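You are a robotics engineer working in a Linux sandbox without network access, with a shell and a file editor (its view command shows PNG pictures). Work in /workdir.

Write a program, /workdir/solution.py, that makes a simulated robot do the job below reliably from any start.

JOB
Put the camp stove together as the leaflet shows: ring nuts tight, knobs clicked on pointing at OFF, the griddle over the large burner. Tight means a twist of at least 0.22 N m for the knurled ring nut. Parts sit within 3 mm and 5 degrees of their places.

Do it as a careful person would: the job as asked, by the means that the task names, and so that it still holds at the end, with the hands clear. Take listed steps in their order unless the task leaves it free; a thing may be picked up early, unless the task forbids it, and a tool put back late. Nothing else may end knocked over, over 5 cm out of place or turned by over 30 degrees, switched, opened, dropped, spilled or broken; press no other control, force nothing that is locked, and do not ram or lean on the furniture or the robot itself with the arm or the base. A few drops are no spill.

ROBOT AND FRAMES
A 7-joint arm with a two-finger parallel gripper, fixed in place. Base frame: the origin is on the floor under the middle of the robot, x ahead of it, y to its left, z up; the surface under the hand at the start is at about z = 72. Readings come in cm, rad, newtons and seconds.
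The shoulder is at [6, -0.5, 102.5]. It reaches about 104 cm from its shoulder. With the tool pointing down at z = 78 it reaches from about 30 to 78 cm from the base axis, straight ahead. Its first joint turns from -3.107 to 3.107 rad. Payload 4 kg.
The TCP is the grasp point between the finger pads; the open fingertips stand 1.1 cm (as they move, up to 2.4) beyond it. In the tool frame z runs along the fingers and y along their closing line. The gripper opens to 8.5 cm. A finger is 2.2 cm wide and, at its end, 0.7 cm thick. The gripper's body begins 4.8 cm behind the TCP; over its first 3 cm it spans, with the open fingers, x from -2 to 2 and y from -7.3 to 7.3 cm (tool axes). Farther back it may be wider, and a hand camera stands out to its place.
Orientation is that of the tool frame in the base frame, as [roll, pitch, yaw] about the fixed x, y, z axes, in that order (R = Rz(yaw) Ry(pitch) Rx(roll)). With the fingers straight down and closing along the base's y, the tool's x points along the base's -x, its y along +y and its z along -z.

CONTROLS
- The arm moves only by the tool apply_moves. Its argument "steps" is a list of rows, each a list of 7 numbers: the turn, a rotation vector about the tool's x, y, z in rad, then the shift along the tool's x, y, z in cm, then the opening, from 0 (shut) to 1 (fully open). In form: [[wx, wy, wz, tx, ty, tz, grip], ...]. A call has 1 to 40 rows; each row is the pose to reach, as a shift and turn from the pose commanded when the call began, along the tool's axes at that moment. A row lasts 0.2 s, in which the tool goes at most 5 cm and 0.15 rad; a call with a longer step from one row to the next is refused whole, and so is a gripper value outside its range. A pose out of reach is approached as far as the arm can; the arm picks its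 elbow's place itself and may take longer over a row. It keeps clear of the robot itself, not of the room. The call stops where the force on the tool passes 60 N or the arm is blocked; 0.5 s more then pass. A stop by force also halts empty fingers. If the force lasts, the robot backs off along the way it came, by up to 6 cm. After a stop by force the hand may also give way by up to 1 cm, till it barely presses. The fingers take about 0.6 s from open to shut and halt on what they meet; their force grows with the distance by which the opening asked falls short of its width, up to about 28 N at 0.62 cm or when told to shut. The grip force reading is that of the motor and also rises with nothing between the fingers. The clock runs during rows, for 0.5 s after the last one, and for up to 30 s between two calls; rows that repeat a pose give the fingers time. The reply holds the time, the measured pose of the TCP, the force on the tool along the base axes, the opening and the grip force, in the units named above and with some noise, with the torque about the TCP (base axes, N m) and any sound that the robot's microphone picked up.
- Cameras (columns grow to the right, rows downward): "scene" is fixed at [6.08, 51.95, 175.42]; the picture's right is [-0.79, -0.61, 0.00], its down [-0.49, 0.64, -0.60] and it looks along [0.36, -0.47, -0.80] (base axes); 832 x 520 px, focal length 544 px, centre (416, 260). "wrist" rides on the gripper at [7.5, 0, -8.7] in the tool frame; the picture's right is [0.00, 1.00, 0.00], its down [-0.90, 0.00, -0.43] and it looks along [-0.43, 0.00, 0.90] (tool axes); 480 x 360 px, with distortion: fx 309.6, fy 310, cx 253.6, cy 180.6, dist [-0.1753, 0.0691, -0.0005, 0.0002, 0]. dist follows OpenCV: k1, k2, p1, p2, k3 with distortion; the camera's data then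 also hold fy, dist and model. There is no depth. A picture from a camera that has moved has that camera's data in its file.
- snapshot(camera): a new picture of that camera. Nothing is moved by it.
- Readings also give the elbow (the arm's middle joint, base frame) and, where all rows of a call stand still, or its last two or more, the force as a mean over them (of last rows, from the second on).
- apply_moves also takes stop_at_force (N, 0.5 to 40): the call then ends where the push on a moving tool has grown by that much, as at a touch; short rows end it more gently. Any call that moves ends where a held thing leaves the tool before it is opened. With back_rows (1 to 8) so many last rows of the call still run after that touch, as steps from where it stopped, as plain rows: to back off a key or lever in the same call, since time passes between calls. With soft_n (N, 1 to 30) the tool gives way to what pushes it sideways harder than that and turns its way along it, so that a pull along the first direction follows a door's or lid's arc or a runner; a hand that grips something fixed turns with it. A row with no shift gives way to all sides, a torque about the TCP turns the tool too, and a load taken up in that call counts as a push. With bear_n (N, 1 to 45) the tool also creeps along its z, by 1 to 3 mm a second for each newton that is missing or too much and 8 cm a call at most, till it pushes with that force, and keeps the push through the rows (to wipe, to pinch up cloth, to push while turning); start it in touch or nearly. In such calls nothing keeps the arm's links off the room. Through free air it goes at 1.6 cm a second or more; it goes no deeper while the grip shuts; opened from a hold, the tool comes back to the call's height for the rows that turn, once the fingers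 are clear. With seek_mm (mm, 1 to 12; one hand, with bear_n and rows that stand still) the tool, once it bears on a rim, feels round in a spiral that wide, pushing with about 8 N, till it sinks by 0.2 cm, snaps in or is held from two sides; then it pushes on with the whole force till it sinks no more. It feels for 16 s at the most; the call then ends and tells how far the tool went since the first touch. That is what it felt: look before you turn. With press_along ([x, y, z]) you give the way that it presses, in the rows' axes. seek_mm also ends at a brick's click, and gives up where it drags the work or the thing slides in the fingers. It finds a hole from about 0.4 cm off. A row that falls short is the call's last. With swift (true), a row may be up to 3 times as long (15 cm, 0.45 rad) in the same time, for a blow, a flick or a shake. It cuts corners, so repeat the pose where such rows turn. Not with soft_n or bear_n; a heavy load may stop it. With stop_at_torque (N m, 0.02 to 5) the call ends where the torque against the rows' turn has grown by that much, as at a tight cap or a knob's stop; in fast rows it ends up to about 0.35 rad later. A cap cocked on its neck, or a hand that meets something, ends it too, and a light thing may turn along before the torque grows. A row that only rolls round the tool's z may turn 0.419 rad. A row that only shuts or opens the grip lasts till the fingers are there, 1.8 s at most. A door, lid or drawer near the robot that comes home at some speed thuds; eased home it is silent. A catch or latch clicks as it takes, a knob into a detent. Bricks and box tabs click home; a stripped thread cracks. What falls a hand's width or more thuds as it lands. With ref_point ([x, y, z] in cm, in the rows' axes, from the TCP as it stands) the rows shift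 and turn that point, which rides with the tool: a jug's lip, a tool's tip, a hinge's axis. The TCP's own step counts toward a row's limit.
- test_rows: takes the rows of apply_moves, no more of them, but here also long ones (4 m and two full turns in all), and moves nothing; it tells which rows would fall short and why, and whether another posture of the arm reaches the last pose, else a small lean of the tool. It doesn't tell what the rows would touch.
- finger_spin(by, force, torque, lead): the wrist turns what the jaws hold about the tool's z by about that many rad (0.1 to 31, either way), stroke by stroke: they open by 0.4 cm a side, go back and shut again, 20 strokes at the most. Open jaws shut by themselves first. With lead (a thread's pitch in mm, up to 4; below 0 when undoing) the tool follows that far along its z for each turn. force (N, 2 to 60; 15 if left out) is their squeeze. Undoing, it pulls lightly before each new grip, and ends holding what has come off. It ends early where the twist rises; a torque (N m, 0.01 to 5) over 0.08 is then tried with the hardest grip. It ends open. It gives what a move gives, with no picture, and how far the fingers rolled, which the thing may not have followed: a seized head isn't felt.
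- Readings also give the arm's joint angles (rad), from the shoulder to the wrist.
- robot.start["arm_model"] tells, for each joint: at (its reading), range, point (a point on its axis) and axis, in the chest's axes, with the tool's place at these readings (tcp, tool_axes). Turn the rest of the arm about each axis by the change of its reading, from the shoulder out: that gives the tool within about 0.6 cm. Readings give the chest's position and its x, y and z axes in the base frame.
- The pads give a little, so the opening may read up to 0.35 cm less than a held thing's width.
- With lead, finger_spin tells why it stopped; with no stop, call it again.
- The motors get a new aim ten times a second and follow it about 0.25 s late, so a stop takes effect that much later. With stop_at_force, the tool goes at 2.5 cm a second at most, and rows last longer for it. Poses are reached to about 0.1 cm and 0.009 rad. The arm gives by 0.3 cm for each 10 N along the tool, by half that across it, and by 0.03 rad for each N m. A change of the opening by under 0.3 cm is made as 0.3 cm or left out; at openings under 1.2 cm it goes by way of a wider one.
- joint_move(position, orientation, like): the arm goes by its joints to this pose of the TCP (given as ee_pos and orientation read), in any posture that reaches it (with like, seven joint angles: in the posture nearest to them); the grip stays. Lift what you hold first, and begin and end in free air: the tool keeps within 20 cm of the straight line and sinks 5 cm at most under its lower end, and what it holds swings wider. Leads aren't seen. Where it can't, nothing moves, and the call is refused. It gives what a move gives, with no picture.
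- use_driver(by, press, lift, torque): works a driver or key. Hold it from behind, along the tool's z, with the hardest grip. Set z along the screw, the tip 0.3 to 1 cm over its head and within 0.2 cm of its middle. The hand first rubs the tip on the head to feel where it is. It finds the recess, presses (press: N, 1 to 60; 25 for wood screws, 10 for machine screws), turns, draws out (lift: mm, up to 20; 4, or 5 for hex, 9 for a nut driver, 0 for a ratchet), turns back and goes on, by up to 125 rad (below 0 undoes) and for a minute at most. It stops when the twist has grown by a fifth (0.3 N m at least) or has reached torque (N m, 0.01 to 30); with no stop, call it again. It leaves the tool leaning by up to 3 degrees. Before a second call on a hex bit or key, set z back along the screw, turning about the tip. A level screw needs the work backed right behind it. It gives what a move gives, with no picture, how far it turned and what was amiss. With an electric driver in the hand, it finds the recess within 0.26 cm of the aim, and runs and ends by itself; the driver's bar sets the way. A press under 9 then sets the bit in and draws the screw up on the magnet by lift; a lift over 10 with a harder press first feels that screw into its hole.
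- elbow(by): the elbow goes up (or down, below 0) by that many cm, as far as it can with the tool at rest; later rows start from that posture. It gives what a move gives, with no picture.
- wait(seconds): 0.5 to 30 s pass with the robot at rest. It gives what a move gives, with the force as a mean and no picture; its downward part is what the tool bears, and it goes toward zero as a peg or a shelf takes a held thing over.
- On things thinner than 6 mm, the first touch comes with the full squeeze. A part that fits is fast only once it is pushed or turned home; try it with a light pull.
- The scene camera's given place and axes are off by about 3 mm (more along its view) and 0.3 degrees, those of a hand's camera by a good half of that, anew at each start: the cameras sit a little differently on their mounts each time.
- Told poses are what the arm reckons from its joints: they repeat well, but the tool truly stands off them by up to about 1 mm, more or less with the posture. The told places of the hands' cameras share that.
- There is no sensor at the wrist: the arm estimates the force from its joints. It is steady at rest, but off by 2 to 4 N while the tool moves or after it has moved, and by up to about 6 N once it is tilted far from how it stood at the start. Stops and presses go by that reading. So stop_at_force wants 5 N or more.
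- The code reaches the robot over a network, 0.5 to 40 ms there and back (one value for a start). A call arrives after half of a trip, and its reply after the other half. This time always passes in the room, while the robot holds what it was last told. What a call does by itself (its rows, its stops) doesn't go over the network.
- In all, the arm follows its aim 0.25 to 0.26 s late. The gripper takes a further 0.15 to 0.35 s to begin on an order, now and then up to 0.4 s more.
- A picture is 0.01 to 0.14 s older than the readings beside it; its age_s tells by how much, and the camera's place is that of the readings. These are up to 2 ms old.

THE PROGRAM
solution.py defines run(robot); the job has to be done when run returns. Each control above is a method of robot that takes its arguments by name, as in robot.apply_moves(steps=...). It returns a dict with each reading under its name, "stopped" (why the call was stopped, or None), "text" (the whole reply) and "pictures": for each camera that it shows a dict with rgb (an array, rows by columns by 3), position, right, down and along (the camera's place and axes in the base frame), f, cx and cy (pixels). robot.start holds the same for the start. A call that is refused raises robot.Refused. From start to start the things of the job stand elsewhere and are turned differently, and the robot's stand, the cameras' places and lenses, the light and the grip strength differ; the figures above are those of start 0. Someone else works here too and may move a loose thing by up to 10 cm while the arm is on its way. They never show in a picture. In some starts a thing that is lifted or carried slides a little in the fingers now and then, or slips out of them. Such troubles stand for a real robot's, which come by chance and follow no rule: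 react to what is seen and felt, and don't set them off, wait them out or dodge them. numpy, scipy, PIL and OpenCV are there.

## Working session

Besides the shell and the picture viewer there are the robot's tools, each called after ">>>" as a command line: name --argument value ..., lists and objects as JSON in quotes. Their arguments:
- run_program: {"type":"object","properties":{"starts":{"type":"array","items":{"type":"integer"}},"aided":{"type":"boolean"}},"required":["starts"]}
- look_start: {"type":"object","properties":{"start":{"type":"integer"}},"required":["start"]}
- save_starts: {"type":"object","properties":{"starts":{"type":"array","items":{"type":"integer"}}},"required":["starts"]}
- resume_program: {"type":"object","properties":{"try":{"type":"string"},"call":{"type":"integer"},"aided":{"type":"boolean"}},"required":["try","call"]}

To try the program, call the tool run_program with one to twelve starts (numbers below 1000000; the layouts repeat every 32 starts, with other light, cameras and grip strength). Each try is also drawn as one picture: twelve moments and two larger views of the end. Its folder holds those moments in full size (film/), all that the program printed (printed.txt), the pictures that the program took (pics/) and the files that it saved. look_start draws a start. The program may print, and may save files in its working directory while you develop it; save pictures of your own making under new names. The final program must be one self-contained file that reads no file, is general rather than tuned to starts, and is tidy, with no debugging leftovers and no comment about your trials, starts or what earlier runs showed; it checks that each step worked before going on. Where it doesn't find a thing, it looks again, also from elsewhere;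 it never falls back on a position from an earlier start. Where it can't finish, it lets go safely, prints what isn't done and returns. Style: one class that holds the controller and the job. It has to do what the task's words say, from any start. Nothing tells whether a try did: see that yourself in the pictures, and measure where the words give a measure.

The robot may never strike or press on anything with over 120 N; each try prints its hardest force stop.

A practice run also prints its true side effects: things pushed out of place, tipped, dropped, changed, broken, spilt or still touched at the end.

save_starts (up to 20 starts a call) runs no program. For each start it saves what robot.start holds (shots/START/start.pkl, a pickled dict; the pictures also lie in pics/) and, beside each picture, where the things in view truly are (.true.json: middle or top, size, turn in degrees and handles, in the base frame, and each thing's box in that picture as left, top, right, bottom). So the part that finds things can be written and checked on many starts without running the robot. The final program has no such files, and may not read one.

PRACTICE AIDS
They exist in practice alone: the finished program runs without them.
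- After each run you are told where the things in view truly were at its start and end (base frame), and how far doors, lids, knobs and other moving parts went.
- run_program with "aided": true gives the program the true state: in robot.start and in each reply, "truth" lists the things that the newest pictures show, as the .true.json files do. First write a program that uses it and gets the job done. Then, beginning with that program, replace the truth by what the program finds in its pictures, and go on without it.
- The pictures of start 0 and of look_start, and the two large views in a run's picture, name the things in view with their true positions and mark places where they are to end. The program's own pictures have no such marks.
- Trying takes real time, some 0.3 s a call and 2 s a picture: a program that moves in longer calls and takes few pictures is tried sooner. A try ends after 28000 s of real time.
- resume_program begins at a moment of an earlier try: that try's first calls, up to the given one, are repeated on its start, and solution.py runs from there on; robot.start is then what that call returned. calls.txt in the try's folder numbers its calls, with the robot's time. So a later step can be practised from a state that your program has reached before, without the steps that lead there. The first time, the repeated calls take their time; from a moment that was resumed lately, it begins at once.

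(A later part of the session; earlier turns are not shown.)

```bash
cd /workdir && sed -n 1,420p src/50_job.py
```

```text
# ------------------------------------------------------------------ the job

STOVE_MARKS = np.vstack([STOVE_POSTS, STOVE_WASHERS, STOVE_ARROWS])
STOVE_OUTLINE = np.vstack([STOVE_BODY, STOVE_MARKS])
STOVE_SHELL = np.vstack([STOVE_BODY, STOVE_ARROWS])
MOUNT_SPREAD = (0.2, 0.2, 0.35, 0.006, 0.006, 0.006)
SEARCH_OFFSETS = (0, 0), (0, 0), (0.18, 0), (-0.18, 0), (0, 0.15), (0, -0.15), (0.4, 0), (-0.4, 0)
STRAY_VIEWS = (0.0, 0.0), (0.45, -1.6), (0.35, PI), (0.45, 1.6)
ATTEMPTS = 12
CLEAR_Z = TABLE_Z + 28.0
MOST_SAG = 0.35
NUT_TORQUE, NUT_LEAD = 0.33, 1.5


def straightened(pose):
    """A leaning shield's pose, set upright about its middle."""
    return standing(*carry(pose, 5 * UP)[:2], pose[2, 3], yaw_of(pose))


def settled(sightings):
    """One part for each place that has sightings: of the kind that they favour, the surest first."""
    parts, left = [], sorted(sightings, key=lambda part: -part.weight)
    while left:
        here = [part for part in left if overlap(part, left[0])]
        left = [part for part in left if not overlap(part, left[0])]
        votes = [sum(other.weight for other in here if other.kind is part.kind) for part in here]
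        parts.append((max(votes), here[int(np.argmax(votes))]))
    return [part for _, part in sorted(parts, key=lambda entry: -entry[0])]


def in_place(step, seat, pose):
    """Whether a part at a pose is as it should be on its seat; a shield may lean in its channel."""
    if step.kind.family == 'shield':
        return np.all(np.abs((inverse(pose) @ seat)[:2, 3]) < (0.24, 0.8))
    change = inverse(seat) @ pose
    twist = np.abs(wrap(yaw_of(change) - np.array(step.yaws))).min() if step.kind.symmetry else 0.0
    return np.linalg.norm(change[:3, 3]) < 0.25 and max(tilt_of(change), twist) < 0.075


class StoveAssembler:
    """Drives the arm, keeps track of what stands where, and works through the leaflet."""

    def __init__(self, robot):
        self.robot = robot
        self.mount = np.eye(4)
        self.stove = self.table = self.table_colour = self.rack = self.leaflet = None
        self.sightings, self.hints, self.fitted, self.failed = [], [], [], []
        self.shields = [SimpleNamespace(kind=kind, slot=slot, pose=None) for kind, slot in RACK_SLOTS]
        self.held = self.lost = self.stray = None
        self.read(robot.start)
        self.aim, self.opening = self.tool, FULL_OPENING

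    # -------------------------------------------------------------- the arm

    def read(self, reply):
        self.tool = shift(*reply['ee_pos'])
        self.tool[:3, :3] = Rotation.from_euler('xyz', reply['orientation']).as_matrix()
        self.width, self.joints = reply['width'], reply['joint angles']
        return reply

    def send(self, poses, **options):
        """Moves through the poses, one row each, and keeps track of the pose that is commanded."""
        for first in range(0, len(poses), 40):
            batch = np.array(poses[first:first + 40])
            moves = inverse(self.aim) @ batch
            rows = np.c_[Rotation.from_matrix(moves[:, :3, :3]).as_rotvec(), moves[:, :3, 3],
                         np.full(len(moves), min(self.opening / FULL_OPENING, 1.0))]
            reply = self.read(self.robot.apply_moves(steps=rows.tolist(), **options))
            miss = inverse(batch[-1]) @ self.tool
            miss = np.r_[miss[:3, 3], rotvec_of(miss)]
            on_track = not reply['stopped'] and np.all(np.abs(miss) < (0.25, 0.25, 0.25, 0.03, 0.03, 0.03))
            self.aim = batch[-1] @ nudge(0.15 * miss) if on_track else self.tool
            if reply['stopped']:
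                if 'stop_at_force' not in options or 'as much as was asked' not in reply['stopped']:
                    raise RuntimeError(f"a move was stopped: {reply['stopped']}")
                break
        return reply

    def move(self, goal, stride=3.0):
        """Goes straight to a pose; an arm that stays short of it gets its elbow raised."""
        for attempt in range(4):
            if attempt == 2:
                self.raise_elbow()
            self.send(paced(straight(self.aim, goal), stride))
            if alike(self.tool, goal, 0.25, 0.03):
                return
        raise RuntimeError('the arm fell short of a pose')

    def raise_elbow(self):
        """The elbow drifts aside in wide turns of the hand, and the arm then reaches less."""
        self.read(self.robot.elbow(by=20.0))

    def set_jaws(self, opening):
        self.opening = opening
        self.send([self.aim])

    def spheres(self):
        """The hand and what it holds."""
        hand = np.vstack([hand_spheres(self.width), hand_spheres(max(self.opening, 0.0))])
        return hand if self.held is None else np.vstack([hand, part_spheres(self.held.kind, self.held.pose)])

    def travel(self, goal, floor=0.0):
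        """Goes up, round the arm's axis at the lowest height that is clear, and down to a pose."""
        twisted = self.joints[5] < -0.4 or self.joints[3] > 2.5 or max(abs(self.joints[2]), abs(self.joints[4])) > 2.0
        if twisted and self.held is None:
            self.unwind()
        start, end = to_polar(self.aim), to_polar(goal)
        start[3] = self.joints[6] + wrap(start[3] - self.joints[6])
        spheres, solids = self.spheres(), self.solids()
        wanted = min(1.5, clearance(goal, spheres, solids) - 0.1)
        routes = []
        for z in np.arange(max(min(start[2], end[2]), floor), max(116.0, start[2], end[2], floor) + 1, 1.5):
            over_start, over_end = start.copy(), end.copy()
            over_start[2], over_end[2] = max(z, start[2]), max(z, end[2])
            room = clearance(swing(over_start, over_end)(np.linspace(0, 1, 70)), spheres, solids).min()
            routes.append((room, [start, over_start, over_end, end]))
            if room >= wanted:
                break
        corners = max(routes, key=lambda route: route[0])[1]
        poses = [pose for a, b in zip(corners, corners[1:]) if np.abs(a - b).max() > 1e-3
                 for pose in paced(swing(a, b), 4.5 if self.held is None else 2.0)]
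        if poses:
            self.send(poses)
        if abs(self.joints[2]) > 0.7:
            self.raise_elbow()
        if not alike(self.tool, goal, 0.25, 0.03):
            self.move(goal)

    def press_down(self, goal, force, beyond=0.5):
        """Lowers the tool onto a pose till it presses with a force; returns how far above it that was."""
        height = self.aim[2, 3] - goal[2, 3]
        levels = np.r_[np.arange(height - 0.3, 1.0, -0.3), np.arange(min(height - 0.15, 0.9), -beyond, -0.15)]
        reply = self.send(lifted(goal, levels), stop_at_force=force)
        return self.tool[2, 3] - goal[2, 3], reply

    # -------------------------------------------------------------- looking

    def look(self):
        """A picture from the hand's camera, with the fingers masked out."""
        view = make_view(self.robot.snapshot(camera='wrist')['pictures']['wrist'], self.mount)
        for hull in finger_hulls(self.width):
            blank_out(view, carry(self.tool, hull))
        return view

    def look_at(self, target, distance, slant, roll, floor=0.0):
        """A picture of a point, or as near to that view as the hand has room; roll 0 looks from beyond it."""
        azimuth = azimuth_of(target)
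        options = np.array(list(itertools.product((0, 5, 10, 20), (0, 0.15, 0.3, 0.5, 0.75, -0.25), wrap(ALL_YAWS))))
        poses = np.array([standing(*target, azimuth) @ turn(y=-inward) @ camera_pose(distance + more, slant, roll, spin)
                          for more, inward, spin in options])
        cramped = np.maximum(30 - np.linalg.norm(poses[:, :2, 3] - SHOULDER[:2], axis=1), 0)
        costs = np.abs(options) @ (0.12, 5.0, 0.3) + (PI - tilt_of(poses)) ** 2 + 0.03 * cramped ** 2
        spheres, solids = self.spheres(), self.solids()
        usable = (reach_margin(poses) >= 0) & (lowest(poses, spheres) > TABLE_Z + 2)
        for index in np.argsort(costs):
            if usable[index] and clearance(poses[index], spheres, solids) > 2:
                self.travel(poses[index], floor)
                return self.look()
        raise RuntimeError('there is no room to look from')

    def views_round(self, pose):
        return [self.look_at(pose[:3, 3] + 3 * UP, 36.0, 0.35, roll) for roll in (-1.9, PI, 1.9)]

    def sweep(self, radius, roll, azimuths):
        """Pictures of the table from high up, round the arm."""
        if abs(azimuths[0] - azimuth_of(self.tool[:3, 3])) > abs(azimuths[-1] - azimuth_of(self.tool[:3, 3])):
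            azimuths = azimuths[::-1]
        views = []
        for azimuth in azimuths:
            self.travel(shift(*around_arm(radius, azimuth, TABLE_Z)) @ camera_pose(50.0, 0.0, azimuth + roll), 110.0)
            views.append(self.look())
        return views

    def near_sweep(self):
        return self.sweep(52.0, PI / 2, np.radians(np.arange(-84, 85, 24)))

    def far_sweep(self, offset=0.0):
        azimuths = [a for a in np.radians(np.arange(-120, 121, 24)) + offset
                    if inside(self.table, around_arm(70.0, a, TABLE_Z)) > -4]
        return self.sweep(70.0, 0.0, azimuths)

    def unwind(self):
        """Rises, and takes up the arm's plain posture with the elbow on top."""
        try:
            self.send(paced(straight(self.aim, lifted(self.aim, [114.0 - self.aim[2, 3]])[0]), 3.0))
        except RuntimeError:
            if self.tool[2, 3] < CLEAR_Z:
                raise
        azimuth = float(np.clip(azimuth_of(self.tool[:3, 3]), -1.4, 1.4))
        goal = shift(*around_arm(42.0, azimuth, 116.0)) @ tool_pose(azimuth, 0.4)
        with contextlib.suppress(self.robot.Refused):
            self.read(self.robot.joint_move(
                position=goal[:3, 3].tolist(), like=[azimuth, 0.0, 0.0, 1.4, 0.0, 1.3, 0.0],
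                orientation=Rotation.from_matrix(goal[:3, :3]).as_euler('xyz').tolist()))
            self.aim = self.tool

    def survey(self):
        """Finds the table, the stove, the rack, the leaflet and the loose parts."""
        self.unwind()
        views = self.near_sweep()
        self.find_stove(views)
        self.table, _ = find_table(make_mosaic(views), self.stove)
        views += self.far_sweep()
        self.table, self.table_colour = find_table(make_mosaic(views), self.stove)
        self.find_rack(views)
        self.find_leaflet(views)
        self.calibrate()
        for view in views:
            view.pose = view.told @ self.mount
            self.note_parts(view)

    def find_stove(self, views):
        """Finds the green stove, and with it the parts that are on it."""
        mosaic, before = make_mosaic(views), self.stove
        guess = find_patch(mosaic, mosaic.green, (15, 10)) @ shift(z=DECK_Z - TABLE_Z)
        outline = STOVE_SHELL if self.fitted else STOVE_OUTLINE
        self.stove = lock_on(facing_views(views, guess), outline, both_ways(guess, before), (2, 2), 0.12).pose
        for part in self.fitted:
            part.pose = self.stove @ inverse(before) @ part.pose

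    def find_rack(self, views):
        """Finds the brown rack and the shields in it; the gap between the short ones tells its front."""
        mosaic = make_mosaic(views)
        free = (box_distance(mosaic.grid, self.stove, (15, 10)) > 1.5) & (inside(self.table, mosaic.grid) > 1)
        guess = find_patch(mosaic, np.clip(-greener(mosaic, self.table_colour), -0.05, 0.4) * free, (14, 4))
        views = facing_views(views, guess)
        shields = np.vstack([placed(part.slot, part.kind.outline) for part in self.shields])
        self.rack = lock_on(views, np.vstack([RACK_BLOCK, shields]), both_ways(guess, self.rack), (1.4, 1.5), 0.14).pose
        if self.rack_is_full():
            self.rack = max(both_ways(self.rack), key=lambda way: agreement(
                views, shields[np.abs(shields[:, 0]) < 3], poses_around(way, (0, 0.6, 0.1), (1, 0.6, 0.1)), 1.0).max())
        for part in self.shields:
            part.pose = self.rack @ part.slot

    def rack_is_full(self):
        return len(self.shields) == len(RACK_SLOTS) and self.lost is None

    def find_leaflet(self, views):
        """Finds the leaflet, which stands facing the arm."""
        mosaic = make_mosaic(views)
        free = (box_distance(mosaic.grid, self.stove, (15, 10)) > 1.5) & (inside(self.table, mosaic.grid) > -12)
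        free &= np.linalg.norm((mosaic.grid - SHOULDER)[..., :2], axis=2) > 30
        guess = find_patch(mosaic, np.clip(greener(mosaic, self.table_colour), 0, 0.15) * free, (21, 7))
        guess = max(both_ways(guess), key=lambda pose: pose[:2, 1] @ (pose[:2, 3] - SHOULDER[:2])) @ shift(y=-6)
        scene = make_view(self.robot.snapshot(camera='scene')['pictures']['scene'], np.eye(4))
        views = [*facing_views(views, guess, 4), scene]
        for guesses in ([guess], poses_around(guess, (0, 10, 10), (1, 10, 10), (5, 0.45, 0.45))):
            found = lock_on(views, LEAFLET, guesses, (6, 7), 0.25)
            if found.match > 0.45:
                break
        self.leaflet = found.pose

    def calibrate(self):
        """Measures the stove's pose and the camera's true mount together, in views from all round."""
        middle, (large, small) = self.stove[:3, 3], (carry(self.stove, np.array([*at, 2.9])) for at in POSTS)
        views = [self.look_at(*aim, floor=92.0) for aim in (
            (middle, 32, 0.0, 0.0), (middle, 26, 0.3, -1.9), (large, 18, 0.45, -1.0), (middle, 23, 0.0, 0.5),
            (small, 18, 0.45, 1.2), (middle, 26, 0.3, 1.9))]
        self.stove = lock_on(views[:2], STOVE_OUTLINE, both_ways(self.stove), (1, 1), 0.04).pose
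        for outline, reach in ((STOVE_OUTLINE, 6.0), (STOVE_MARKS, 4.0), (STOVE_MARKS, 2.0)):
            found = fit(views, outline, self.stove, (1, 1, 0.002, 0, 0, 0.1), reach, MOUNT_SPREAD)
            self.stove, self.mount = found.pose, self.mount @ found.mount
            for view in views:
                view.pose = view.told @ self.mount
        if found.match < 0.4:
            raise RuntimeError('the stove was not found')

    # -------------------------------------------------------------- what stands where

    def unhidden(self, view):
        """A view with the leaflet and the loose shields masked out."""
        view = copy_of(view)
        blank_out(view, carry(self.leaflet @ LEAFLET_BOARD, corners(-21.5, 21.5, -0.5, 30.5, -1, 0)))
        for shield in self.shields:
            blank_out(view, carry(shield.pose, corners(-shield.kind.radius, shield.kind.radius, 0, 0, 0, 10)))
        return view

    def note_parts(self, view):
        """Notes the loose parts that a view shows, and returns those that stand upright."""
        view = self.unhidden(view)
        blank_out(view, carry(self.stove, corners(-15, 15, -10, 10, -5, 0)))
        found = [part for part in spot_parts(view, self.table_colour) if inside(self.table, part.pose[:3, 3]) > -2
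                 and box_distance(part.pose[:3, 3], self.stove, (15, 10)) > 1
                 and box_distance(part.pose[:3, 3], self.rack, (14, 3.5)) > 1]
        upright = [part for part in found if part.upright]
        self.sightings += upright
        self.hints += [part for part in found if not part.upright]
        return upright

    def forget(self, part):
        self.sightings = [other for other in self.sightings if not overlap(part, other)]

    def loose_parts(self):
        return settled(self.sightings)

    def solids(self, without=(), body=True):
        """Everything that the hand has to keep clear of, but for some parts and maybe the stove's body."""
        if self.leaflet is None:
            return []
        solids = [box(self.rack, 14.1, 3.6, 0.0, 2.8), *deck_solids(self.stove),
                  box(self.leaflet @ LEAFLET_BOARD @ shift(y=15.2), 21.3, 15.7, -1.0, 0.3),
                  *(tube(self.stove @ shift(*at), 1.0, 2.9) for at in POSTS)]
        if body:
            solids += [box(self.stove, 15.0, 10.0, -5.0, 0.0), box(self.stove @ shift(9.0, 10.6), 4.0, 0.6, -4.0, -1.0)]
        for part in self.loose_parts() + self.shields + self.fitted:
            if not any(part is other for other in (*without, self.held and self.held.part)):
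                solids += solids_of(part.kind, part.pose)
        return solids

    def floor_under(self, pose):
        """The height of the deck or the table, whichever lies under a pose."""
        return DECK_Z if box_distance(pose[:3, 3], self.stove, (15, 10)) < 0 and pose[2, 3] > DECK_Z - 1 else TABLE_Z

    # -------------------------------------------------------------- planning

    def placings(self, step, seat, held, opening):
        """The tool poses that put a held part at its seat, with their costs."""
        below = [part for part in self.fitted if apart(part.pose, seat) < 1 and step.kind is not SUPPORT]
        poses = np.array([seat @ turn(z=yaw) @ inverse(held) for yaw in step.yaws])
        solids = [solid for solid in self.solids(below, body=False) if apart(solid.pose, seat) > 0.5]
        margin = reach_margin(shift(z=step.hover + 0.5) @ poses)
        cramped = np.where(margin < 0, np.inf, 0.06 * np.maximum(5 - margin, 0) ** 2)
        return poses, pose_costs(poses, opening, near(solids, seat), DECK_Z - 0.25) + cramped

    def plan(self, part, step=None):
        """The grasp that suits both where the part stands and, with a step, where it goes."""
        grasps, floor = grasps_for(part), self.floor_under(part.pose)
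        poses = part.pose @ np.array([grasp.pose for grasp in grasps])
        solids = [solid for solid in near(self.solids([part], body=floor < DECK_Z), part.pose)
                  if part.kind is SUPPORT or floor < DECK_Z or apart(solid.pose, part.pose) > 0.6]
        costs = pose_costs(poses, grasps[0].opening, solids, floor)
        costs += [grasp.cost for grasp in grasps] + 0.1 * np.abs(roll_of(poses) - roll_of(self.tool))
        for failed in self.failed:
            costs += [3.0 * alike(pose, failed, 1.5, 0.35) for pose in poses]
        best, least = None, np.inf
        for index in np.argsort(costs):
            if costs[index] + 0.05 >= least:
                break
            grasp, cost = grasps[index], costs[index]
            if step is not None:
                cost += self.placings(step, self.stove @ step.seat, grasp.held, grasp.opening)[1].min()
            if cost < least:
                best, least = grasp, cost
        if best is None:
            raise RuntimeError(f'there is no way to take the {part.kind.name}')
        return best

    # -------------------------------------------------------------- finding

    def find(self, kind):
        """A loose part of a kind; looks where one was lost, and over the whole table if none is known."""
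        place, self.lost, self.stray, self.hints = self.lost, None, None, []
        stray = None if place is None else self.find_stray(kind, place)
        if stray is not None:
            return stray
        for search in (self.far_sweep, self.near_sweep, lambda: self.far_sweep(0.2), list):
            parts = [part for part in self.loose_parts() if part.kind is kind]
            if parts:
                return min(parts[:2], key=lambda part: any(apart(part.pose, pose) < 8 for pose in self.failed))
            for view in search():
                self.note_parts(view)
        hints = [hint for hint in self.hints
                 if hint.kind is kind and not any(overlap(hint, part) for part in self.loose_parts())]
        strays = (self.find_stray(kind, hint.pose[:3, 3]) for hint in settled(hints)[:4])
        return next(filter(None, strays), None)

    def find_stray(self, kind, place):
        """Looks for a part that may have fallen near a place, from afar and then from close by."""
        self.opening, others = FULL_OPENING, self.loose_parts() + self.fitted
        place = np.r_[place[:2], TABLE_Z + 2]
        for distance in (30.0, 20.0):
            views = [self.unhidden(self.look_at(place, distance, *angles, floor=88.0)) for angles in STRAY_VIEWS]
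            found = hunt(views, kind, place, self.table_colour, others)
            if found is None or found.match < 0.25:
                return None
            place = (found.pose @ kind.middle)[:3, 3]
        if found.match < 0.42:
            return None
        pose, floor = found.pose, self.floor_under(found.pose)
        if kind is NUT and tilt_of(pose) > PI / 2:
            pose = pose @ shift(z=kind.height) @ turn(x=PI)
        level = tilt_of(pose) * kind.radius < 0.25 and abs(pose[2, 3] - floor) < 0.3
        if level:
            pose = standing(*place[:2], floor)
        if kind.symmetry and tilt_of(pose) < 0.7:
            pose = ranked(views, kind.marks, poses_around(pose, (5, PI / kind.symmetry, 0.02)))[0]
        part = SimpleNamespace(kind=kind, pose=pose, weight=10.0)
        if level and not any(overlap(part, other) for other in others):
            self.sightings.append(part)
        else:
            self.stray = part
        return part

    def find_shield(self, step):
        """The next shield: in its channel if it was left there, else in the rack, found anew in case of doubt."""
        shield, seat = self.shields[0], self.stove @ step.seat @ turn(z=step.yaws[0])
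        if self.lost is not None and apart(shift(*self.lost), seat) < 3 and self.measure_shield(shield, seat):
            return shield
        doubtful = self.rack_is_full() or self.lost is not None or self.failed
        if not doubtful and self.measure_shield(shield, shield.pose):
            return shield
        self.opening = FULL_OPENING
        self.find_rack(self.views_round(self.rack))
        return shield if self.measure_shield(shield, shield.pose) else None

    def measure_shield(self, shield, guess):
        """Measures a shield that stands near a pose, in two views in which its ends show; tells if it is there."""
        shield.pose, middle, outline = guess, carry(guess, 6 * UP), shield.kind.outline
        facing = min((wrap(yaw_of(guess) + side - azimuth_of(middle)) for side in (-PI / 2, PI / 2)), key=abs)
        facing += PI if abs(facing) < 1.0 and apart(guess, shift(*SHOULDER)) > 40 else 0.0
        shield.views = [self.look_at(middle, 20 + shield.kind.radius, 0.45, facing + side) for side in (-0.5, 0.5)]
        pose = ranked(shield.views, outline, poses_around(guess, (0, 2.0, 0.1), (1, 1.0, 0.1)))[0]
        found = fit(shield.views, outline, pose, (1, 0.3, 0.05, 0.02, 0, 0.01))
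        if found.match > 0.35:
            shield.pose = straightened(found.pose)
        return found.match > 0.35

    def confirm(self, part, view, wide=False):
        """Takes a part's pose from a close view, or forgets the part if it is not there.
```

```bash
cd /workdir && sed -n 420,780p src/50_job.py
```

```text
        A wide view also shows what stands round the part.
        """
        if part is self.stray:
            return
        sightings = self.note_parts(view) if wide else []
        if part.kind.family == 'shield':
            found = fit([*part.views, view], part.kind.outline, part.pose, (0.1, 0.3, 0.02, 0.02, 0, 0.01), 4.0)
            if found.match < 0.3:
                raise RuntimeError(f'the {part.kind.name} is not where it was')
            part.pose = straightened(found.pose)
            return
        found = refine_part([view], part.kind, part.pose)
        if found.seen < 0.3:
            return
        rivals = [other for other in sightings if overlap(other, part) and other.kind is not part.kind
                  and other.match > found.match + 0.1]
        self.forget(part)
        if found.match < 0.3 or rivals:
            self.sightings += [other for other in sightings if overlap(other, part)]
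            raise RuntimeError(f'the {part.kind.name} is not where it was')
        if part.kind.symmetry:
            period = 2 * PI / part.kind.symmetry
            found.pose = found.pose @ turn(z=period * round((yaw_of(part.pose) - yaw_of(found.pose)) / period))
        part.pose, part.weight = found.pose, 10.0
        self.sightings.append(part)

    # -------------------------------------------------------------- holding

    def approach(self, part, step):
        """Brings the open hand before a part, looking at it again on the way; returns the grasp."""
        try:
            grasp = self.plan(part, step)
        except RuntimeError:
            self.confirm(part, self.look_at(part.pose[:3, 3], 25.0, 0.0, 0.0))
            grasp = self.plan(part, step)
        for _ in range(3):
            self.opening = grasp.opening
            self.travel(backed(part.pose @ grasp.pose, [9.0])[0])
            self.confirm(part, self.look(), wide=True)
            grasp = self.plan(part, step)
            if alike(backed(part.pose @ grasp.pose, [9.0])[0], self.tool, 2.0, 0.3):
                break
        self.move(backed(part.pose @ grasp.pose, [2.4])[0])
        self.confirm(part, self.look())
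        return grasp

    def pick(self, part, step=None):
        """Takes a part up, with a grasp that suits its step if there is one."""
        self.failed.append(part.pose)
        grasp = self.approach(part, step)
        goal = self.failed[-1] = part.pose @ grasp.pose
        self.move(backed(goal, [2.1])[0])
        if part is not self.stray:
            self.forget(part)
        self.lost = part.pose[:3, 3]
        self.send(backed(goal, (1.7, 1.3, 0.9, 0.6, 0.35, 0.15, 0.0, 0.0)), stop_at_force=8.0)
        if not alike(self.tool, goal, 0.25, 0.04):
            raise RuntimeError(f'the fingers met something on their way to the {part.kind.name}')
        self.set_jaws(max(grasp.width - 0.8, 0.0))
        if not max(0.08, grasp.width - 0.4) < self.width < grasp.width + 0.35:
            raise RuntimeError(f'the fingers did not close on the {part.kind.name}')
        self.failed.pop()
        self.held = SimpleNamespace(kind=part.kind, pose=grasp.held, grasp=grasp, width=self.width, part=part)
        if part.kind.family == 'shield':
            self.send(backed(self.aim, np.arange(1, 9) * 0.4))
        else:
            self.lift()

    def lift(self):
        """Takes the held part off its support and measures how it sits between the pads."""
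        held, stray = self.held, self.held.part is self.stray
        outline = held.outline = held.kind.body if stray or held.kind is GRIDDLE else held.kind.outline
        if stray or held.kind is GRIDDLE or tilt_of(held.grasp.pose @ held.grasp.held) > 0.05:
            self.move(lifted(self.aim, [3.0])[0], 1.0)
            held.seen = self.fit_held(self.look(), held.pose, True)
            held.pose = held.seen.pose if held.seen.match > 0.4 else held.pose
            return
        view = self.look()
        guesses = [held.part.pose, *(self.tool @ turn(z=a) @ held.pose for a in np.linspace(-0.1, 0.1, 11))]
        found = fit([view], outline, ranked([view], outline, guesses)[0], (0.3, 0.3, 0.02, 0.01, 0.01, 0.1), 5.0)
        if found.match > 0.3 and found.seen > 0.15:
            held.pose = inverse(self.tool) @ found.pose
        held.seen = self.fit_held(view, held.pose)
        self.move(lifted(self.aim, [2.0])[0], 1.0)

    def holding(self):
        return self.held is not None and self.width > max(0.5 * self.held.width, self.held.width - 0.4)

    def fit_held(self, view, pose, search=False):
        """Fits the held part, which can slide and turn between the pads; the pose is in the tool frame."""
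        pads = shift(z=fingertip(self.width) - 0.6)
        outline, guess = placed(inverse(pads) @ pose, self.held.outline), self.tool @ pads
        if search:
            spans = (0, 0.9, 0.1), (1, 0.12, 0.12), (2, 0.9, 0.15), (4, 0.2, 0.05)
            guess = ranked([view], outline, poses_around(guess, *spans))[0]
        found = fit([view], outline, guess, (0.2, 0.08, 0.2, 0.03, 0.05, 0.01))
        found.pose = inverse(self.tool) @ found.pose @ inverse(pads) @ pose
        return found

    def check_hold(self, view):
        """Makes sure that the part is still held, and measures it anew if it has slid."""
        held = self.held
        if not self.holding():
            raise RuntimeError(f'the {held.kind.name} has slipped out')
        if held.kind.family == 'shield':
            return
        seen = held.seen
        found = max((self.fit_held(view, seen.pose, search) for search in (False, True)), key=lambda f: f.match)
        before, now = (project(view, carry(self.tool @ pose, held.outline[:, :3]))
                       for pose in (seen.pose, found.pose))
        trusted = found.match > max(0.35, 0.6 * seen.match) and found.seen > 0.15
        if trusted and np.linalg.norm(now - before, axis=1).mean() > 2.5:
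            held.pose, held.seen = found.pose @ inverse(seen.pose) @ held.pose, found
        if tilt_of(inverse(held.grasp.held) @ held.pose) > MOST_SAG:
            raise RuntimeError(f'the {held.kind.name} has turned in the fingers')
        if held.kind is KNOB:
            found = fit([view], KNOB.marks, self.tool @ held.pose, (0.3, 0.3, 0, 0, 0, 0.2))
            if found.match > 0.6:
                held.pose = held.pose @ turn(z=yaw_of(inverse(self.tool @ held.pose) @ found.pose))

    def let_go(self):
        """Opens the fingers round the held part, and returns the pose in which it is left."""
        pose, opening, self.held = self.tool @ self.held.pose, self.held.grasp.opening, None
        self.set_jaws(opening)
        return pose

    def set_down(self):
        """Puts a shield back, and another part on a free patch of the table, as upright as the hand can get it."""
        held = self.held
        shield = held.kind.family == 'shield'
        goal = held.part.pose @ inverse(held.pose) if shield else self.plan_rest()
        self.travel(lifted(goal, [3.5])[0])
        for aside in (0.0, 0.25, -0.25, 0.5, -0.5, 0.0) if shield else (0.0,):
            self.move(lifted(goal @ shift(y=aside), [3.5])[0])
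            if self.press_down(goal @ shift(y=aside), 6.0, 0.2)[0] < SLOT_DEPTH - 0.3:
                break
        self.lost = self.let_go()[:3, 3]
        self.move(backed(self.aim, [6.0])[0], 2.0)

    def plan_rest(self):
        """The tool pose for set_down."""
        held, solids = self.held, self.solids()
        upright = inverse(held.pose)
        axis = np.cross(upright[:3, 2], -UP)
        axis /= np.linalg.norm(axis) + 1e-9
        tilts, yaws = (grid.ravel() for grid in np.meshgrid(np.radians(np.arange(0, 81, 5)), ALL_YAWS))
        poses = np.array([turn(z=yaw) @ turn(*axis * tilt) @ upright for tilt, yaw in zip(tilts, yaws)])
        touch = lowest(poses, part_spheres(held.kind, held.pose))
        drops = np.maximum(touch + 0.15 - lowest(poses, hand_spheres(held.grasp.opening)), 0)
        poses[:, 2, 3] += drops - touch
        spots = [shift(*around_arm(radius, azimuth, TABLE_Z))
                 for radius in np.arange(44, 73, 4) for azimuth in np.arange(-1.3, 1.31, 0.08)]
        probe = np.array([[0.0, 0.0, 1.0, held.kind.radius + 3.0 * (tilt_of(upright) < 2.3)]])
        spots = [spot for spot in spots if inside(self.table, spot[:3, 3]) > 10 and clearance(spot, probe, solids) > 3]
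        best, least = None, np.inf
        for rank, spot in enumerate(sorted(spots, key=lambda spot: apart(spot, self.tool))[::2]):
            costs = pose_costs(spot @ poses, held.grasp.opening, near(solids, spot), TABLE_Z)
            costs += 6 * tilts + drops + 0.03 * apart(spot, self.tool)
            if costs.min() < least:
                best, least = spot @ poses[costs.argmin()], costs.min()
            if least < 1.5 + rank / 2:
                break
        if best is None:
            raise RuntimeError(f'there is no room to put the {held.kind.name} down')
        return best

    # -------------------------------------------------------------- fitting

    def follow_stove(self, step, view):
        """The seat of a step as a view shows it."""
        kind = self.held.kind
        view = copy_of(view)
        if kind is not SUPPORT and kind.family != 'shield':
            shape = np.vstack([circle(kind.radius, z)[:, :3] for z in (0, kind.height)])
            blank_out(view, carry(self.tool @ self.held.pose, shape))
        if fit([view], STOVE_SHELL, self.stove, (0.1, 0.1, 0.02, 0, 0, 0.005)).match < 0.22:
            self.find_stove(self.views_round(self.stove))
            raise RuntimeError('the stove is not where it was')
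        seat = self.stove @ step.seat
        if step.guide is not None:
            found = fit([view], step.guide, seat, (0.1, 0.1, 0, 0, 0, 0), 4.0)
            if found.match > 0.5 and found.seen > 0.5:
                inward = (seat - found.pose)[:3, 3]
                return shift(*inward * min(1.0, step.play / (np.linalg.norm(inward) + 1e-9))) @ found.pose
        return seat

    def put_on(self, step):
        """Carries the held part over its place and lowers it home."""
        kind, grasp, part = step.kind, self.held.grasp, self.held.part
        seat = self.stove @ step.seat
        poses, costs = self.placings(step, seat, self.held.pose, grasp.opening)
        if np.isinf(costs.min()):
            raise RuntimeError(f'the {kind.name} cannot be put on as it is held')
        spin = turn(z=step.yaws[np.argmin(costs + 0.05 * np.abs(roll_of(poses) - roll_of(self.tool)))])
        goal = seat @ spin @ inverse(self.held.pose)
        aside = goal[:3, 0] * (1, 1, 0) * (0.0 if step.guide is None or kind is SUPPORT else -0.9 * kind.radius)
        self.travel(lifted(shift(*aside) @ goal, [8.0])[0])
        view = self.look()
        self.check_hold(view)
        seat = self.follow_stove(step, view) @ spin
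        self.lower(step, seat)
        if kind is KNOB:
            self.snap_on(seat)
        self.lost = self.let_go()[:3, 3]
        if kind is NUT:
            self.tighten(seat, NUT_TRAVEL)
        self.move(backed(self.aim, [6.0])[0], 2.0)
        if kind is not NUT and kind is not KNOB and not self.sits_at(step, seat, part):
            raise RuntimeError(f'the {kind.name} is not in its place')
        part.pose = seat

    def lower(self, step, seat):
        """Lowers the held part till it rests on its seat; where it catches, tries again close by."""
        for offset in SEARCH_OFFSETS:
            for _ in range(3):
                hover = lifted(seat @ shift(*offset) @ inverse(self.held.pose), [step.hover])[0]
                self.move(hover)
                self.check_hold(self.look())
                goal = seat @ shift(*offset) @ inverse(self.held.pose)
                if alike(lifted(goal, [step.hover])[0], hover, 0.1, 0.03):
                    break
            self.move(lifted(goal, [step.hover])[0])
            if self.press_down(goal, step.force)[0] < step.slack:
                return
            self.move(lifted(self.aim, [0.5])[0], 1.0)
        raise RuntimeError(f'the {step.kind.name} does not go home')

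    def point_knob(self, seat):
        """Turns the held knob about its axis till it points as it should."""
        self.check_hold(self.look())
        pose = self.aim @ self.held.pose
        error = wrap(yaw_of(seat) - yaw_of(pose))
        if abs(error) > 0.02:
            self.move(pose @ turn(z=error) @ inverse(self.held.pose))

    def snap_on(self, seat):
        """Presses the knob till it clicks, or holds against a light pull."""
        self.point_knob(seat)
        goal = shift(z=(seat - self.aim @ self.held.pose)[2, 3]) @ self.aim
        for force in (28.0, 36.0):
            if 'snap' in str(self.press_down(goal, force, force / 20)[1].get('heard')):
                return
            self.move(goal, 1.0)
            if self.send(lifted(goal, np.arange(1, 7) * 0.1), stop_at_force=6.0)['stopped']:
                return
        raise RuntimeError('the knob does not click')

    def spin(self, **options):
        """Turns the nut with the fingers; returns how far that takes it down, and whether it came tight."""
        reply = self.read(self.robot.finger_spin(lead=math.copysign(NUT_LEAD, options['by']), **options))
        self.aim = self.tool
        if self.width < 2 * NUT.radius + 0.5:
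            self.set_jaws(self.opening)
        return abs(reply['fingers rolled']) * NUT_LEAD / (20 * PI), 'torque asked' in (reply['stopped'] or '')

    def tighten(self, seat, height):
        """Runs a nut down its post from a height till it is tight.

        Each turn starts with the wrist at one end of its best half turn. A nut that should be down
        is first eased, since the twist is felt only as it rises; one that jams on the way is undone.
        """
        self.opening, tight = 2 * NUT.radius + 1.4, False
        for _ in range(8):
            upright = tool_pose(azimuth_of(seat[:3, 3]) + math.copysign(PI / 2, self.joints[6]))
            level = max(height, 0.0) + WALLS['nut'][0] + fingertip(2 * NUT.radius)
            self.travel(shift(*seat[:3, 3]) @ shift(z=level) @ upright)
            if height < 0.05:
                self.spin(by=-1.5, force=40.0)
            way, tight = self.spin(by=11.0, force=20.0, torque=NUT_TORQUE)
            height -= way
            if tight:
                break
        if tight and height > 0.3:
            self.spin(by=-min((NUT_TRAVEL - height) / NUT_LEAD * 20 * PI + 3.0, 31.0), force=30.0)
        if not tight or height > 0.3:
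            raise RuntimeError('the ring nut does not come tight')

    def sits_at(self, step, seat, part):
        """Looks whether the part that was let go sits in its place."""
        if step.kind.family == 'shield':
            return self.measure_shield(part, seat) and in_place(step, seat, part.pose)
        views = []
        for roll in (None, -1.3, 1.3):
            views.append(self.look() if roll is None else self.look_at(seat[:3, 3], 20.0, 0.4, roll))
            found = fit(views, step.kind.outline, seat, (0.15, 0.15, 0.1, 0.02, 0.02, 0.1), 5.0)
            if found.match > 0.35 and alike(found.pose, seat, 0.27, 0.08):
                return True
        return False

    # -------------------------------------------------------------- the whole job

    def recover(self):
        """Gets the hand empty and clear after a mishap."""
        if self.holding():
            self.move(lifted(self.aim, [3.0])[0], 1.0)
            self.set_down()
            return
        if self.held is not None:
            self.lost, self.held = (self.tool @ self.held.pose)[:3, 3], None
        elif self.opening < self.width:
            self.set_jaws(self.width + 1.4)
        if self.tool[2, 3] < CLEAR_Z:
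            self.move(backed(self.aim, [4.0])[0], 2.0)

    def work_on(self, step, part):
        """Does what a part needs next, and tells whether it is fitted then; a fallen one is first stood up."""
        seat = self.stove @ step.seat
        if step.kind is NUT and apart(part.pose, seat) < 0.5 and tilt_of(part.pose) < 0.2:
            self.lost = seat[:3, 3]
            self.tighten(seat, min(part.pose[2, 3] - seat[2, 3], NUT_TRAVEL))
            self.move(backed(self.aim, [6.0])[0], 2.0)
        elif step.kind is KNOB or not in_place(step, seat, part.pose):
            if part is self.stray:
                self.pick(part)
                self.set_down()
                return False
            self.pick(part, step)
            self.put_on(step)
        return True

    def fit_part(self, step):
        """Tries a step till its part is in place."""
        self.failed, self.lost, trouble = [], None, None
        for _ in range(ATTEMPTS):
            try:
                if trouble is not None:
                    self.recover()
                    trouble = None
                part = self.find_shield(step) if step.kind.family == 'shield' else self.find(step.kind)
                if part is None:
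                    trouble = f'no {step.kind.name} was found'
                    break
                if self.work_on(step, part):
                    self.forget(part)
                    self.shields = [other for other in self.shields if other is not part]
                    self.fitted.append(part)
                    return
            except (RuntimeError, self.robot.Refused) as error:
                trouble = error
        raise RuntimeError(trouble or f'the {step.kind.name} does not stay upright')

    def run(self):
        steps = leaflet_steps()
        try:
            self.survey()
            while steps:
                self.fit_part(steps[0])
                steps.pop(0)
        except (RuntimeError, self.robot.Refused) as trouble:
            print(f'Stopped, because {trouble}. Not fitted:', ', '.join(step.kind.name for step in steps))
            with contextlib.suppress(RuntimeError, self.robot.Refused):
                self.recover()
        with contextlib.suppress(RuntimeError, self.robot.Refused):
            self.move(lifted(self.aim, [max(0.0, 108.0 - self.aim[2, 3])])[0])


def run(robot):
    StoveAssembler(robot).run()
```

```bash
cd /workdir && cat src/20_outlines.py src/25_hand.py src/32_strays.py
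```

```text
# ------------------------------------------------------------------ outlines
# An outline has one row for each edge point: its place, the edge's direction, and a direction
# that must face the camera for the point to be seen.

ABOVE, NEAR, FAR = (0, 1), (1, 0), (-1, 0)


def circle(radius, z, facing=ABOVE, at=(0.0, 0.0)):
    """A level circle; facing is the outward and the upward share of the direction from which it is seen."""
    count = int(np.clip(18 * radius, 16, 64))
    angle = np.arange(count) * 2 * PI / count
    out = np.c_[np.cos(angle), np.sin(angle), np.zeros(count)]
    return np.c_[out * radius + (*at, z), np.cross(UP, out), facing[0] * out + facing[1] * UP]


def turned_outline(profile):
    """The edges of a turned body, seen from any side; its profile runs outward, up and back in."""
    return np.vstack([circle(radius, z, (z1 - z0, r0 - r1)) for (r0, z0), (r1, z1) in zip(profile, profile[1:])
                      for radius, z in ((r0, z0), (r1, z1)) if radius > 0])


def line(start, end, facing=UP, spacing=0.5):
    start, end = np.array(start, float), np.array(end, float)
    length = np.linalg.norm(end - start)
    count = max(2, round(length / spacing))
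    share = (np.arange(count)[:, None] + 1) / (count + 1)
    return np.c_[start + share * (end - start), np.tile([*(end - start) / length, *facing], (count, 1))]


def polygon(points, spacing=0.5):
    return np.vstack([line(a, b, UP, spacing) for a, b in zip(points, points[1:] + points[:1])])


def rectangle(x0, x1, y0, y1, z, spacing=0.5):
    return polygon([(x0, y0, z), (x1, y0, z), (x1, y1, z), (x0, y1, z)], spacing)


def block_outline(half_x, half_y, bottom, top, spacing):
    """The silhouette of a block: top edges on the far sides, bottom edges on the near ones."""
    edges = []
    for out, reach, half in (((1, 0), half_x, half_y), ((-1, 0), half_x, half_y),
                             ((0, 1), half_y, half_x), ((0, -1), half_y, half_x)):
        out = np.array([*out, 0.0])
        along = np.cross(UP, out) * half
        for z, facing in ((top, -out), (bottom, out)):
            middle = out * reach + UP * z
            edges.append(line(middle - along, middle + along, facing, spacing))
    return np.vstack(edges)


def placed(pose, outline):
    axes = pose[:3, :3].T
    return np.c_[carry(pose, outline[:, :3]), outline[:, 3:6] @ axes, outline[:, 6:] @ axes]


def repeated(outline, times):
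    return np.vstack([placed(turn(z=2 * PI * k / times), outline) for k in range(times)])


def shield_outline(length):
    half, corner = length / 2, 1.2
    edges = [line((corner - half, y, 10), (half - corner, y, 10)) for y in (-0.11, 0.11)]
    for x in (-half, half):
        for side in (-1, 1):
            y = 0.11 * side
            edges.append(line((x, y, 2.5), (x, y, 10 - corner), (0, -side, 0)))
    return np.vstack(edges)


def resting_poses(profile, middle):
    """The poses of a turned body that lies on each edge of its profile, its middle over the origin."""
    poses = []
    for (r0, z0), (r1, z1) in zip(profile, profile[1:]):
        pose = turn(y=math.atan2(z1 - z0, r1 - r0))
        poses.append(shift(-(pose @ middle)[0, 3], 0.0, -carry(pose, np.array([r0, 0.0, z0]))[2]) @ pose)
    return poses


def kind_of(name, colour, patch, profile, circles, marks=None, symmetry=0, height=None):
    """Describes a round part.

    patch is the inner radius and the height of its coloured face, and circles are the edges that
    show best while it stands upright; marks show its yaw, and repeat symmetry times in a turn.
    """
    radius, top = np.max(profile, axis=0)
    rounds, middle = np.vstack([circle(*c) for c in circles]), shift(z=top / 2)
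    marks = None if marks is None else repeated(marks, symmetry)
    return SimpleNamespace(
        name=name, family=name.split()[-1], colour=colour, radius=radius, height=height or top, patch=patch,
        middle=middle, rests=resting_poses(profile, middle) if radius < 3 else [np.eye(4)],
        face=circle((radius + patch[0]) / 2, patch[1])[:, :3], body=turned_outline(profile), rounds=rounds,
        marks=marks, symmetry=symmetry, outline=rounds if marks is None else np.vstack([rounds, marks]))


def cup_kind(size, r):
    return kind_of(f'{size} burner cup', 'silver', (0.0, 2.3),
                   [(0.96, 0), (1.42, 0), (r, 1.6), (r, 2.5), (r - 0.25, 2.5)],
                   [(r, 2.5), (r - 0.25, 2.5), (r - 0.43, 1.7, FAR)])


def ring_kind(size, r):
    return kind_of(f'{size} flame ring', 'brass', (r - 0.7, 1.3),
                   [(r - 0.85, 0), (r - 0.55, 0), (r, 0.58), (r, 1.5), (r - 0.66, 1.5)],
                   [(r, 1.5), (r - 0.66, 1.5), (r, 0.6, NEAR)])


def top_kind(size, r):
    return kind_of(f'{size} burner top', 'dark', (0.0, 0.9),
                   [(0, 0), (r - 1.07, 0), (r, 0.55), (r, 1.17), (0, 1.3)], [(r, 1.17, FAR), (r, 0.5, NEAR)])


def shield_kind(size, length):
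    return SimpleNamespace(name=f'{size} wind shield', family='shield', radius=length / 2, height=10.0,
                           symmetry=2, outline=shield_outline(length))


BOWL = kind_of('drip bowl', 'silver', (1.2, 1.0), [(2.2, 0), (4.4, 1.4), (4.13, 1.4), (1.16, 0.28)],
               [(4.4, 1.4), (4.13, 1.4), (1.16, 0.28)])
NUT = kind_of('ring nut', 'brass', (1.05, 0.9), [(1.27, 0), (1.7, 0), (1.7, 1.1), (1.27, 1.1)],
              [(1.7, 1.1), (1.27, 1.1), (1.7, 0.0, NEAR)])
CUPS = cup_kind('large', 2.6), cup_kind('small', 1.9)
RINGS = ring_kind('large', 2.6), ring_kind('small', 1.9)
TOPS = top_kind('large', 2.7), top_kind('small', 2.0)
SUPPORT = kind_of('pan support', 'dark', (4.4, 0.8), [(5.2, 0), (5.2, 1.55), (4.47, 1.55), (4.47, 0)],
                  [(5.2, 1.55, FAR), (4.47, 1.55, NEAR), (5.2, 0.0, NEAR), (4.47, 0.0, FAR)],
                  rectangle(3.1, 5.15, -0.225, 0.225, 6.6, 0.25), 4, 6.6)
KNOB = kind_of('knob', 'red', (0.4, 1.1), [(0.35, 0), (1.6, 0), (1.39, 2.04), (0, 2.04)],
               [(1.39, 2.04, FAR), (1.6, 0.0, NEAR)],
               polygon([(1.2, 0, 2.17), (-0.12, 0.4, 2.17), (-0.12, -0.4, 2.17)], 0.15), 1, 2.17)
GRIDDLE = kind_of('griddle', 'dark', (0.0, 0.5), [(5.7, 0), (5.7, 1.0), (0, 1.0)], [(5.7, 1.0)],
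                  rectangle(4.98, 5.38, -1.1, 1.1, 3.6, 0.2), 2, 3.6)
SHORT_SHIELD, LONG_SHIELD = shield_kind('short', 11.0), shield_kind('long', 25.0)
CONTRASTS = {'brass': (1, 0, -1), 'red': (1, -1, 0), 'silver': (-1, 0, 1), 'dark': (-0.5, -0.5, 0)}
ROUND_KINDS = [BOWL, NUT, *CUPS, *RINGS, *TOPS, SUPPORT, KNOB, GRIDDLE]

DECK_Z = TABLE_Z + 5.0
POSTS = (-7.2, 1.5), (7.2, 1.5)
SPINDLES = (-4.0, -7.7), (4.0, -7.7)
STOVE_BODY = block_outline(14.95, 9.95, -4.9, -0.1, 1.0)
STOVE_POSTS = np.vstack([circle(0.6, 2.9, at=at) for at in POSTS])
STOVE_WASHERS = np.vstack([circle(0.7, 0.3, at=at) for at in SPINDLES])
STOVE_ARROWS = np.vstack([polygon([(x, -5.5, 0), (x + 0.35, -4.54, 0), (x - 0.35, -4.54, 0)], 0.2)
                          for x, _ in SPINDLES])

RACK_SLOTS = ((SHORT_SHIELD, shift(-7.35, -2.1, 1.0)), (SHORT_SHIELD, shift(7.35, -2.1, 1.0)),
              (LONG_SHIELD, shift(0.0, 2.1, 1.0)))
SLOT_DEPTH = 1.8
RACK_BLOCK = block_outline(14.1, 3.6, 0.0, 2.2, 1.0)

LEAFLET_BOARD = shift(z=0.2) @ turn(x=math.radians(60.5))
LEAFLET = placed(LEAFLET_BOARD, rectangle(-20.8, 20.8, 0.0, 30.3, 0.0, 1.0))


# ------------------------------------------------------------------ the hand

FULL_OPENING = 8.5
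CAMERA_IN_HAND = np.array([7.5, 0.0, -8.7])
CAMERA_SLANT = math.atan2(0.43, 0.90)


def fingertip(width):
    """How far the fingertips stand beyond the TCP at an opening."""
    return math.sqrt(5.5 ** 2 - ((width - 1.3) / 2) ** 2) - 3.09


def finger_hulls(width):
    """Convex pieces of both fingers, in the tool frame."""
    tip, gap = fingertip(width), width / 2
    pad = np.vstack([corners(-1.1, 1.1, gap, gap + 0.75, tip - 0.1, tip),
                     corners(-1.1, 1.1, gap, gap + 1.45, tip - 4.0, tip - 3.8)])
    knuckle = np.vstack([corners(-1.4, 1.4, gap + 0.3, gap + 1.7, tip - 4.0, tip - 3.8),
                         corners(-2.0, 2.0, gap + 0.1, gap + 3.0, tip - 6.2, tip - 5.0)])
    link = np.vstack([corners(-2.0, 2.0, gap + 0.1, gap + 3.0, tip - 6.2, tip - 5.0),
                      corners(-2.0, 2.0, 0.6, 6.3 + 0.12 * width, -7.8, -6.5)])
    return [hull * (1, side, 1) for side in (-1, 1) for hull in (pad, knuckle, link)]


def colour_share(views, masks, points, poses):
    """For each pose, the share of the visible points that lies on the masks; small if few are visible."""
    points = points @ poses[:, :3, :3].transpose(0, 2, 1) + poses[:, None, :3, 3]
    totals = sum(sample(np.dstack([mask * view.clear, view.clear]), project(view, points)).mean(1)
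                 for view, mask in zip(views, masks))
    return totals[:, 0] / np.maximum(totals[:, 1], 1.7)


def varied(poses, count, distance, angle):
    """The first few of the poses that differ from each other in their place or their axis."""
    chosen = []
    while len(poses) and len(chosen) < count:
        chosen.append(poses[0])
        change = np.linalg.norm(poses[:, :3, 2:] - poses[0, :3, 2:], axis=1)
        poses = poses[(change > (angle, distance)).any(1)]
    return np.array(chosen).reshape(-1, 4, 4)


def likely_poses(views, masks, kind, place):
    """Poses of a part's middle that suit the masks and the edges, from a narrowing random search."""
    rng, small = np.random.default_rng(0), kind.radius < 3
    body, face = placed(inverse(kind.middle), kind.body), carry(inverse(kind.middle), kind.face[::len(kind.face) // 8])
    shell = body[::3, :4] * (1, 1, 1, 0)

    def support(poses, blur):
        share = colour_share(views, [cv2.dilate(mask, np.ones((2 * blur - 1,) * 2)) for mask in masks], face, poses)
        return share * (small or tilt_of(poses) < 0.7) * (lowest(poses, shell) > TABLE_Z - 0.6)

    pool = []
    for _ in range(12):
        places = rng.normal(place[:2], 7.0 if small else 3.5, (25000, 2))
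        poses = nudges(np.c_[places, np.zeros(25000), rng.normal(0, 1.3 if small else 0.25, (25000, 3)) * (1, 1, 0)])
        poses[:, 2, 3] = TABLE_Z + 12 * rng.random(25000) ** 2 - lowest(poses, shell)
        pool.append(poses[support(poses, 5) > rng.uniform(0.4, 0.9, 25000)])
    poses = np.concatenate(pool)[:25000]
    for blur, spread in ((4, 0.0), (3, 0.45), (2, 0.3), (2, 0.2), (1, 0.12)):
        if len(poses):
            if spread:
                steps = rng.normal(0, spread, (len(poses) * 40, 6)) * (1, 1, 1, *[1.2 / kind.radius] * 2, 0)
                poses = np.concatenate([poses, np.repeat(poses, 40, axis=0) @ nudges(steps)])
            score = agreement(views, body[::len(body) // 50], poses, blur) * support(poses, blur) ** 2
            poses = varied(poses[np.argsort(-score)[:np.sum(score > 0)]], 250, 0.8, 0.45)
    return poses


def fit_tumbled(views, kind, pose):
    """Fits a part near a pose, whichever way its axis points."""
    found = fit(views, placed(inverse(kind.middle), kind.body), pose @ kind.middle, (0.4, 0.4, 0.4, 0.15, 0.15, 0))
    found.pose = found.pose @ inverse(kind.middle)
    return found


def fit_resting(views, kind, rest, place):
    """Fits a part that lies in a resting posture with its middle over a place on the floor."""
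    outline, headed = placed(rest, kind.body), abs(rest[2, 2]) < 0.99
    poses = poses_around(shift(*place), (0, 0.9, 0.3), (1, 0.9, 0.3), (5, PI * headed, PI / 12))
    found = fit(views, outline, ranked(views, outline[::2], poses, 2)[0], (0.5, 0.5, 0, 0, 0, 0.2 * headed))
    found.pose, found.match = found.pose @ rest, found.match + 0.04
    return found


def hunt(views, kind, place, table_colour, others):
    """Finds a fallen part near a place, in any posture and at any height; others are known to be there too."""
    masks = [np.float32(has_colour(view.rgb + 1, table_colour * (1, 1, 1.08), kind.colour)) for view in views]
    rivals = [other for other in others if other.kind.family != 'shield' and other.kind.colour == kind.colour]
    unexplained = [SimpleNamespace(**{**vars(view), 'clear': np.ones_like(view.clear)}) for view in views]
    for view, other in itertools.product(unexplained, rivals):
        blank_out(view, carry(other.pose, other.kind.body[:, :3]))
    poses = likely_poses(views, [mask * (0.7 + 0.3 * view.clear) for mask, view in zip(masks, unexplained)], kind, place)
    fits = []
    for spot in distinct(poses, 1.3 * kind.radius, 3):
        here = [pose for pose in poses if apart(pose, spot) < kind.radius][:6]
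        here += [spot @ turn(x=PI) @ shift(z=z) for z in (-0.35, 0.0, 0.35) if kind.radius < 3]
        fits += [fit_tumbled(views, kind, pose @ inverse(kind.middle)) for pose in here]
        floor = DECK_Z if spot[2, 3] > DECK_Z - 1 else TABLE_Z
        fits += [fit_resting(views, kind, rest, (*spot[:2, 3], floor)) for rest in kind.rests]
    masks = [cv2.dilate(mask, np.ones((3, 3))) for mask in masks]
    for found in fits:
        gaps = [np.linalg.norm((found.pose @ kind.middle - other.pose @ other.kind.middle)[:3, 3]) for other in rivals]
        sunk = carry(found.pose, kind.body[:, :3])[:, 2].min() < TABLE_Z - 0.3
        found.match *= colour_share(views, masks, kind.face, found.pose[None])[0] * (min(gaps, default=9) > 1 and not sunk)
    return max(fits, key=lambda found: found.match, default=None)
```

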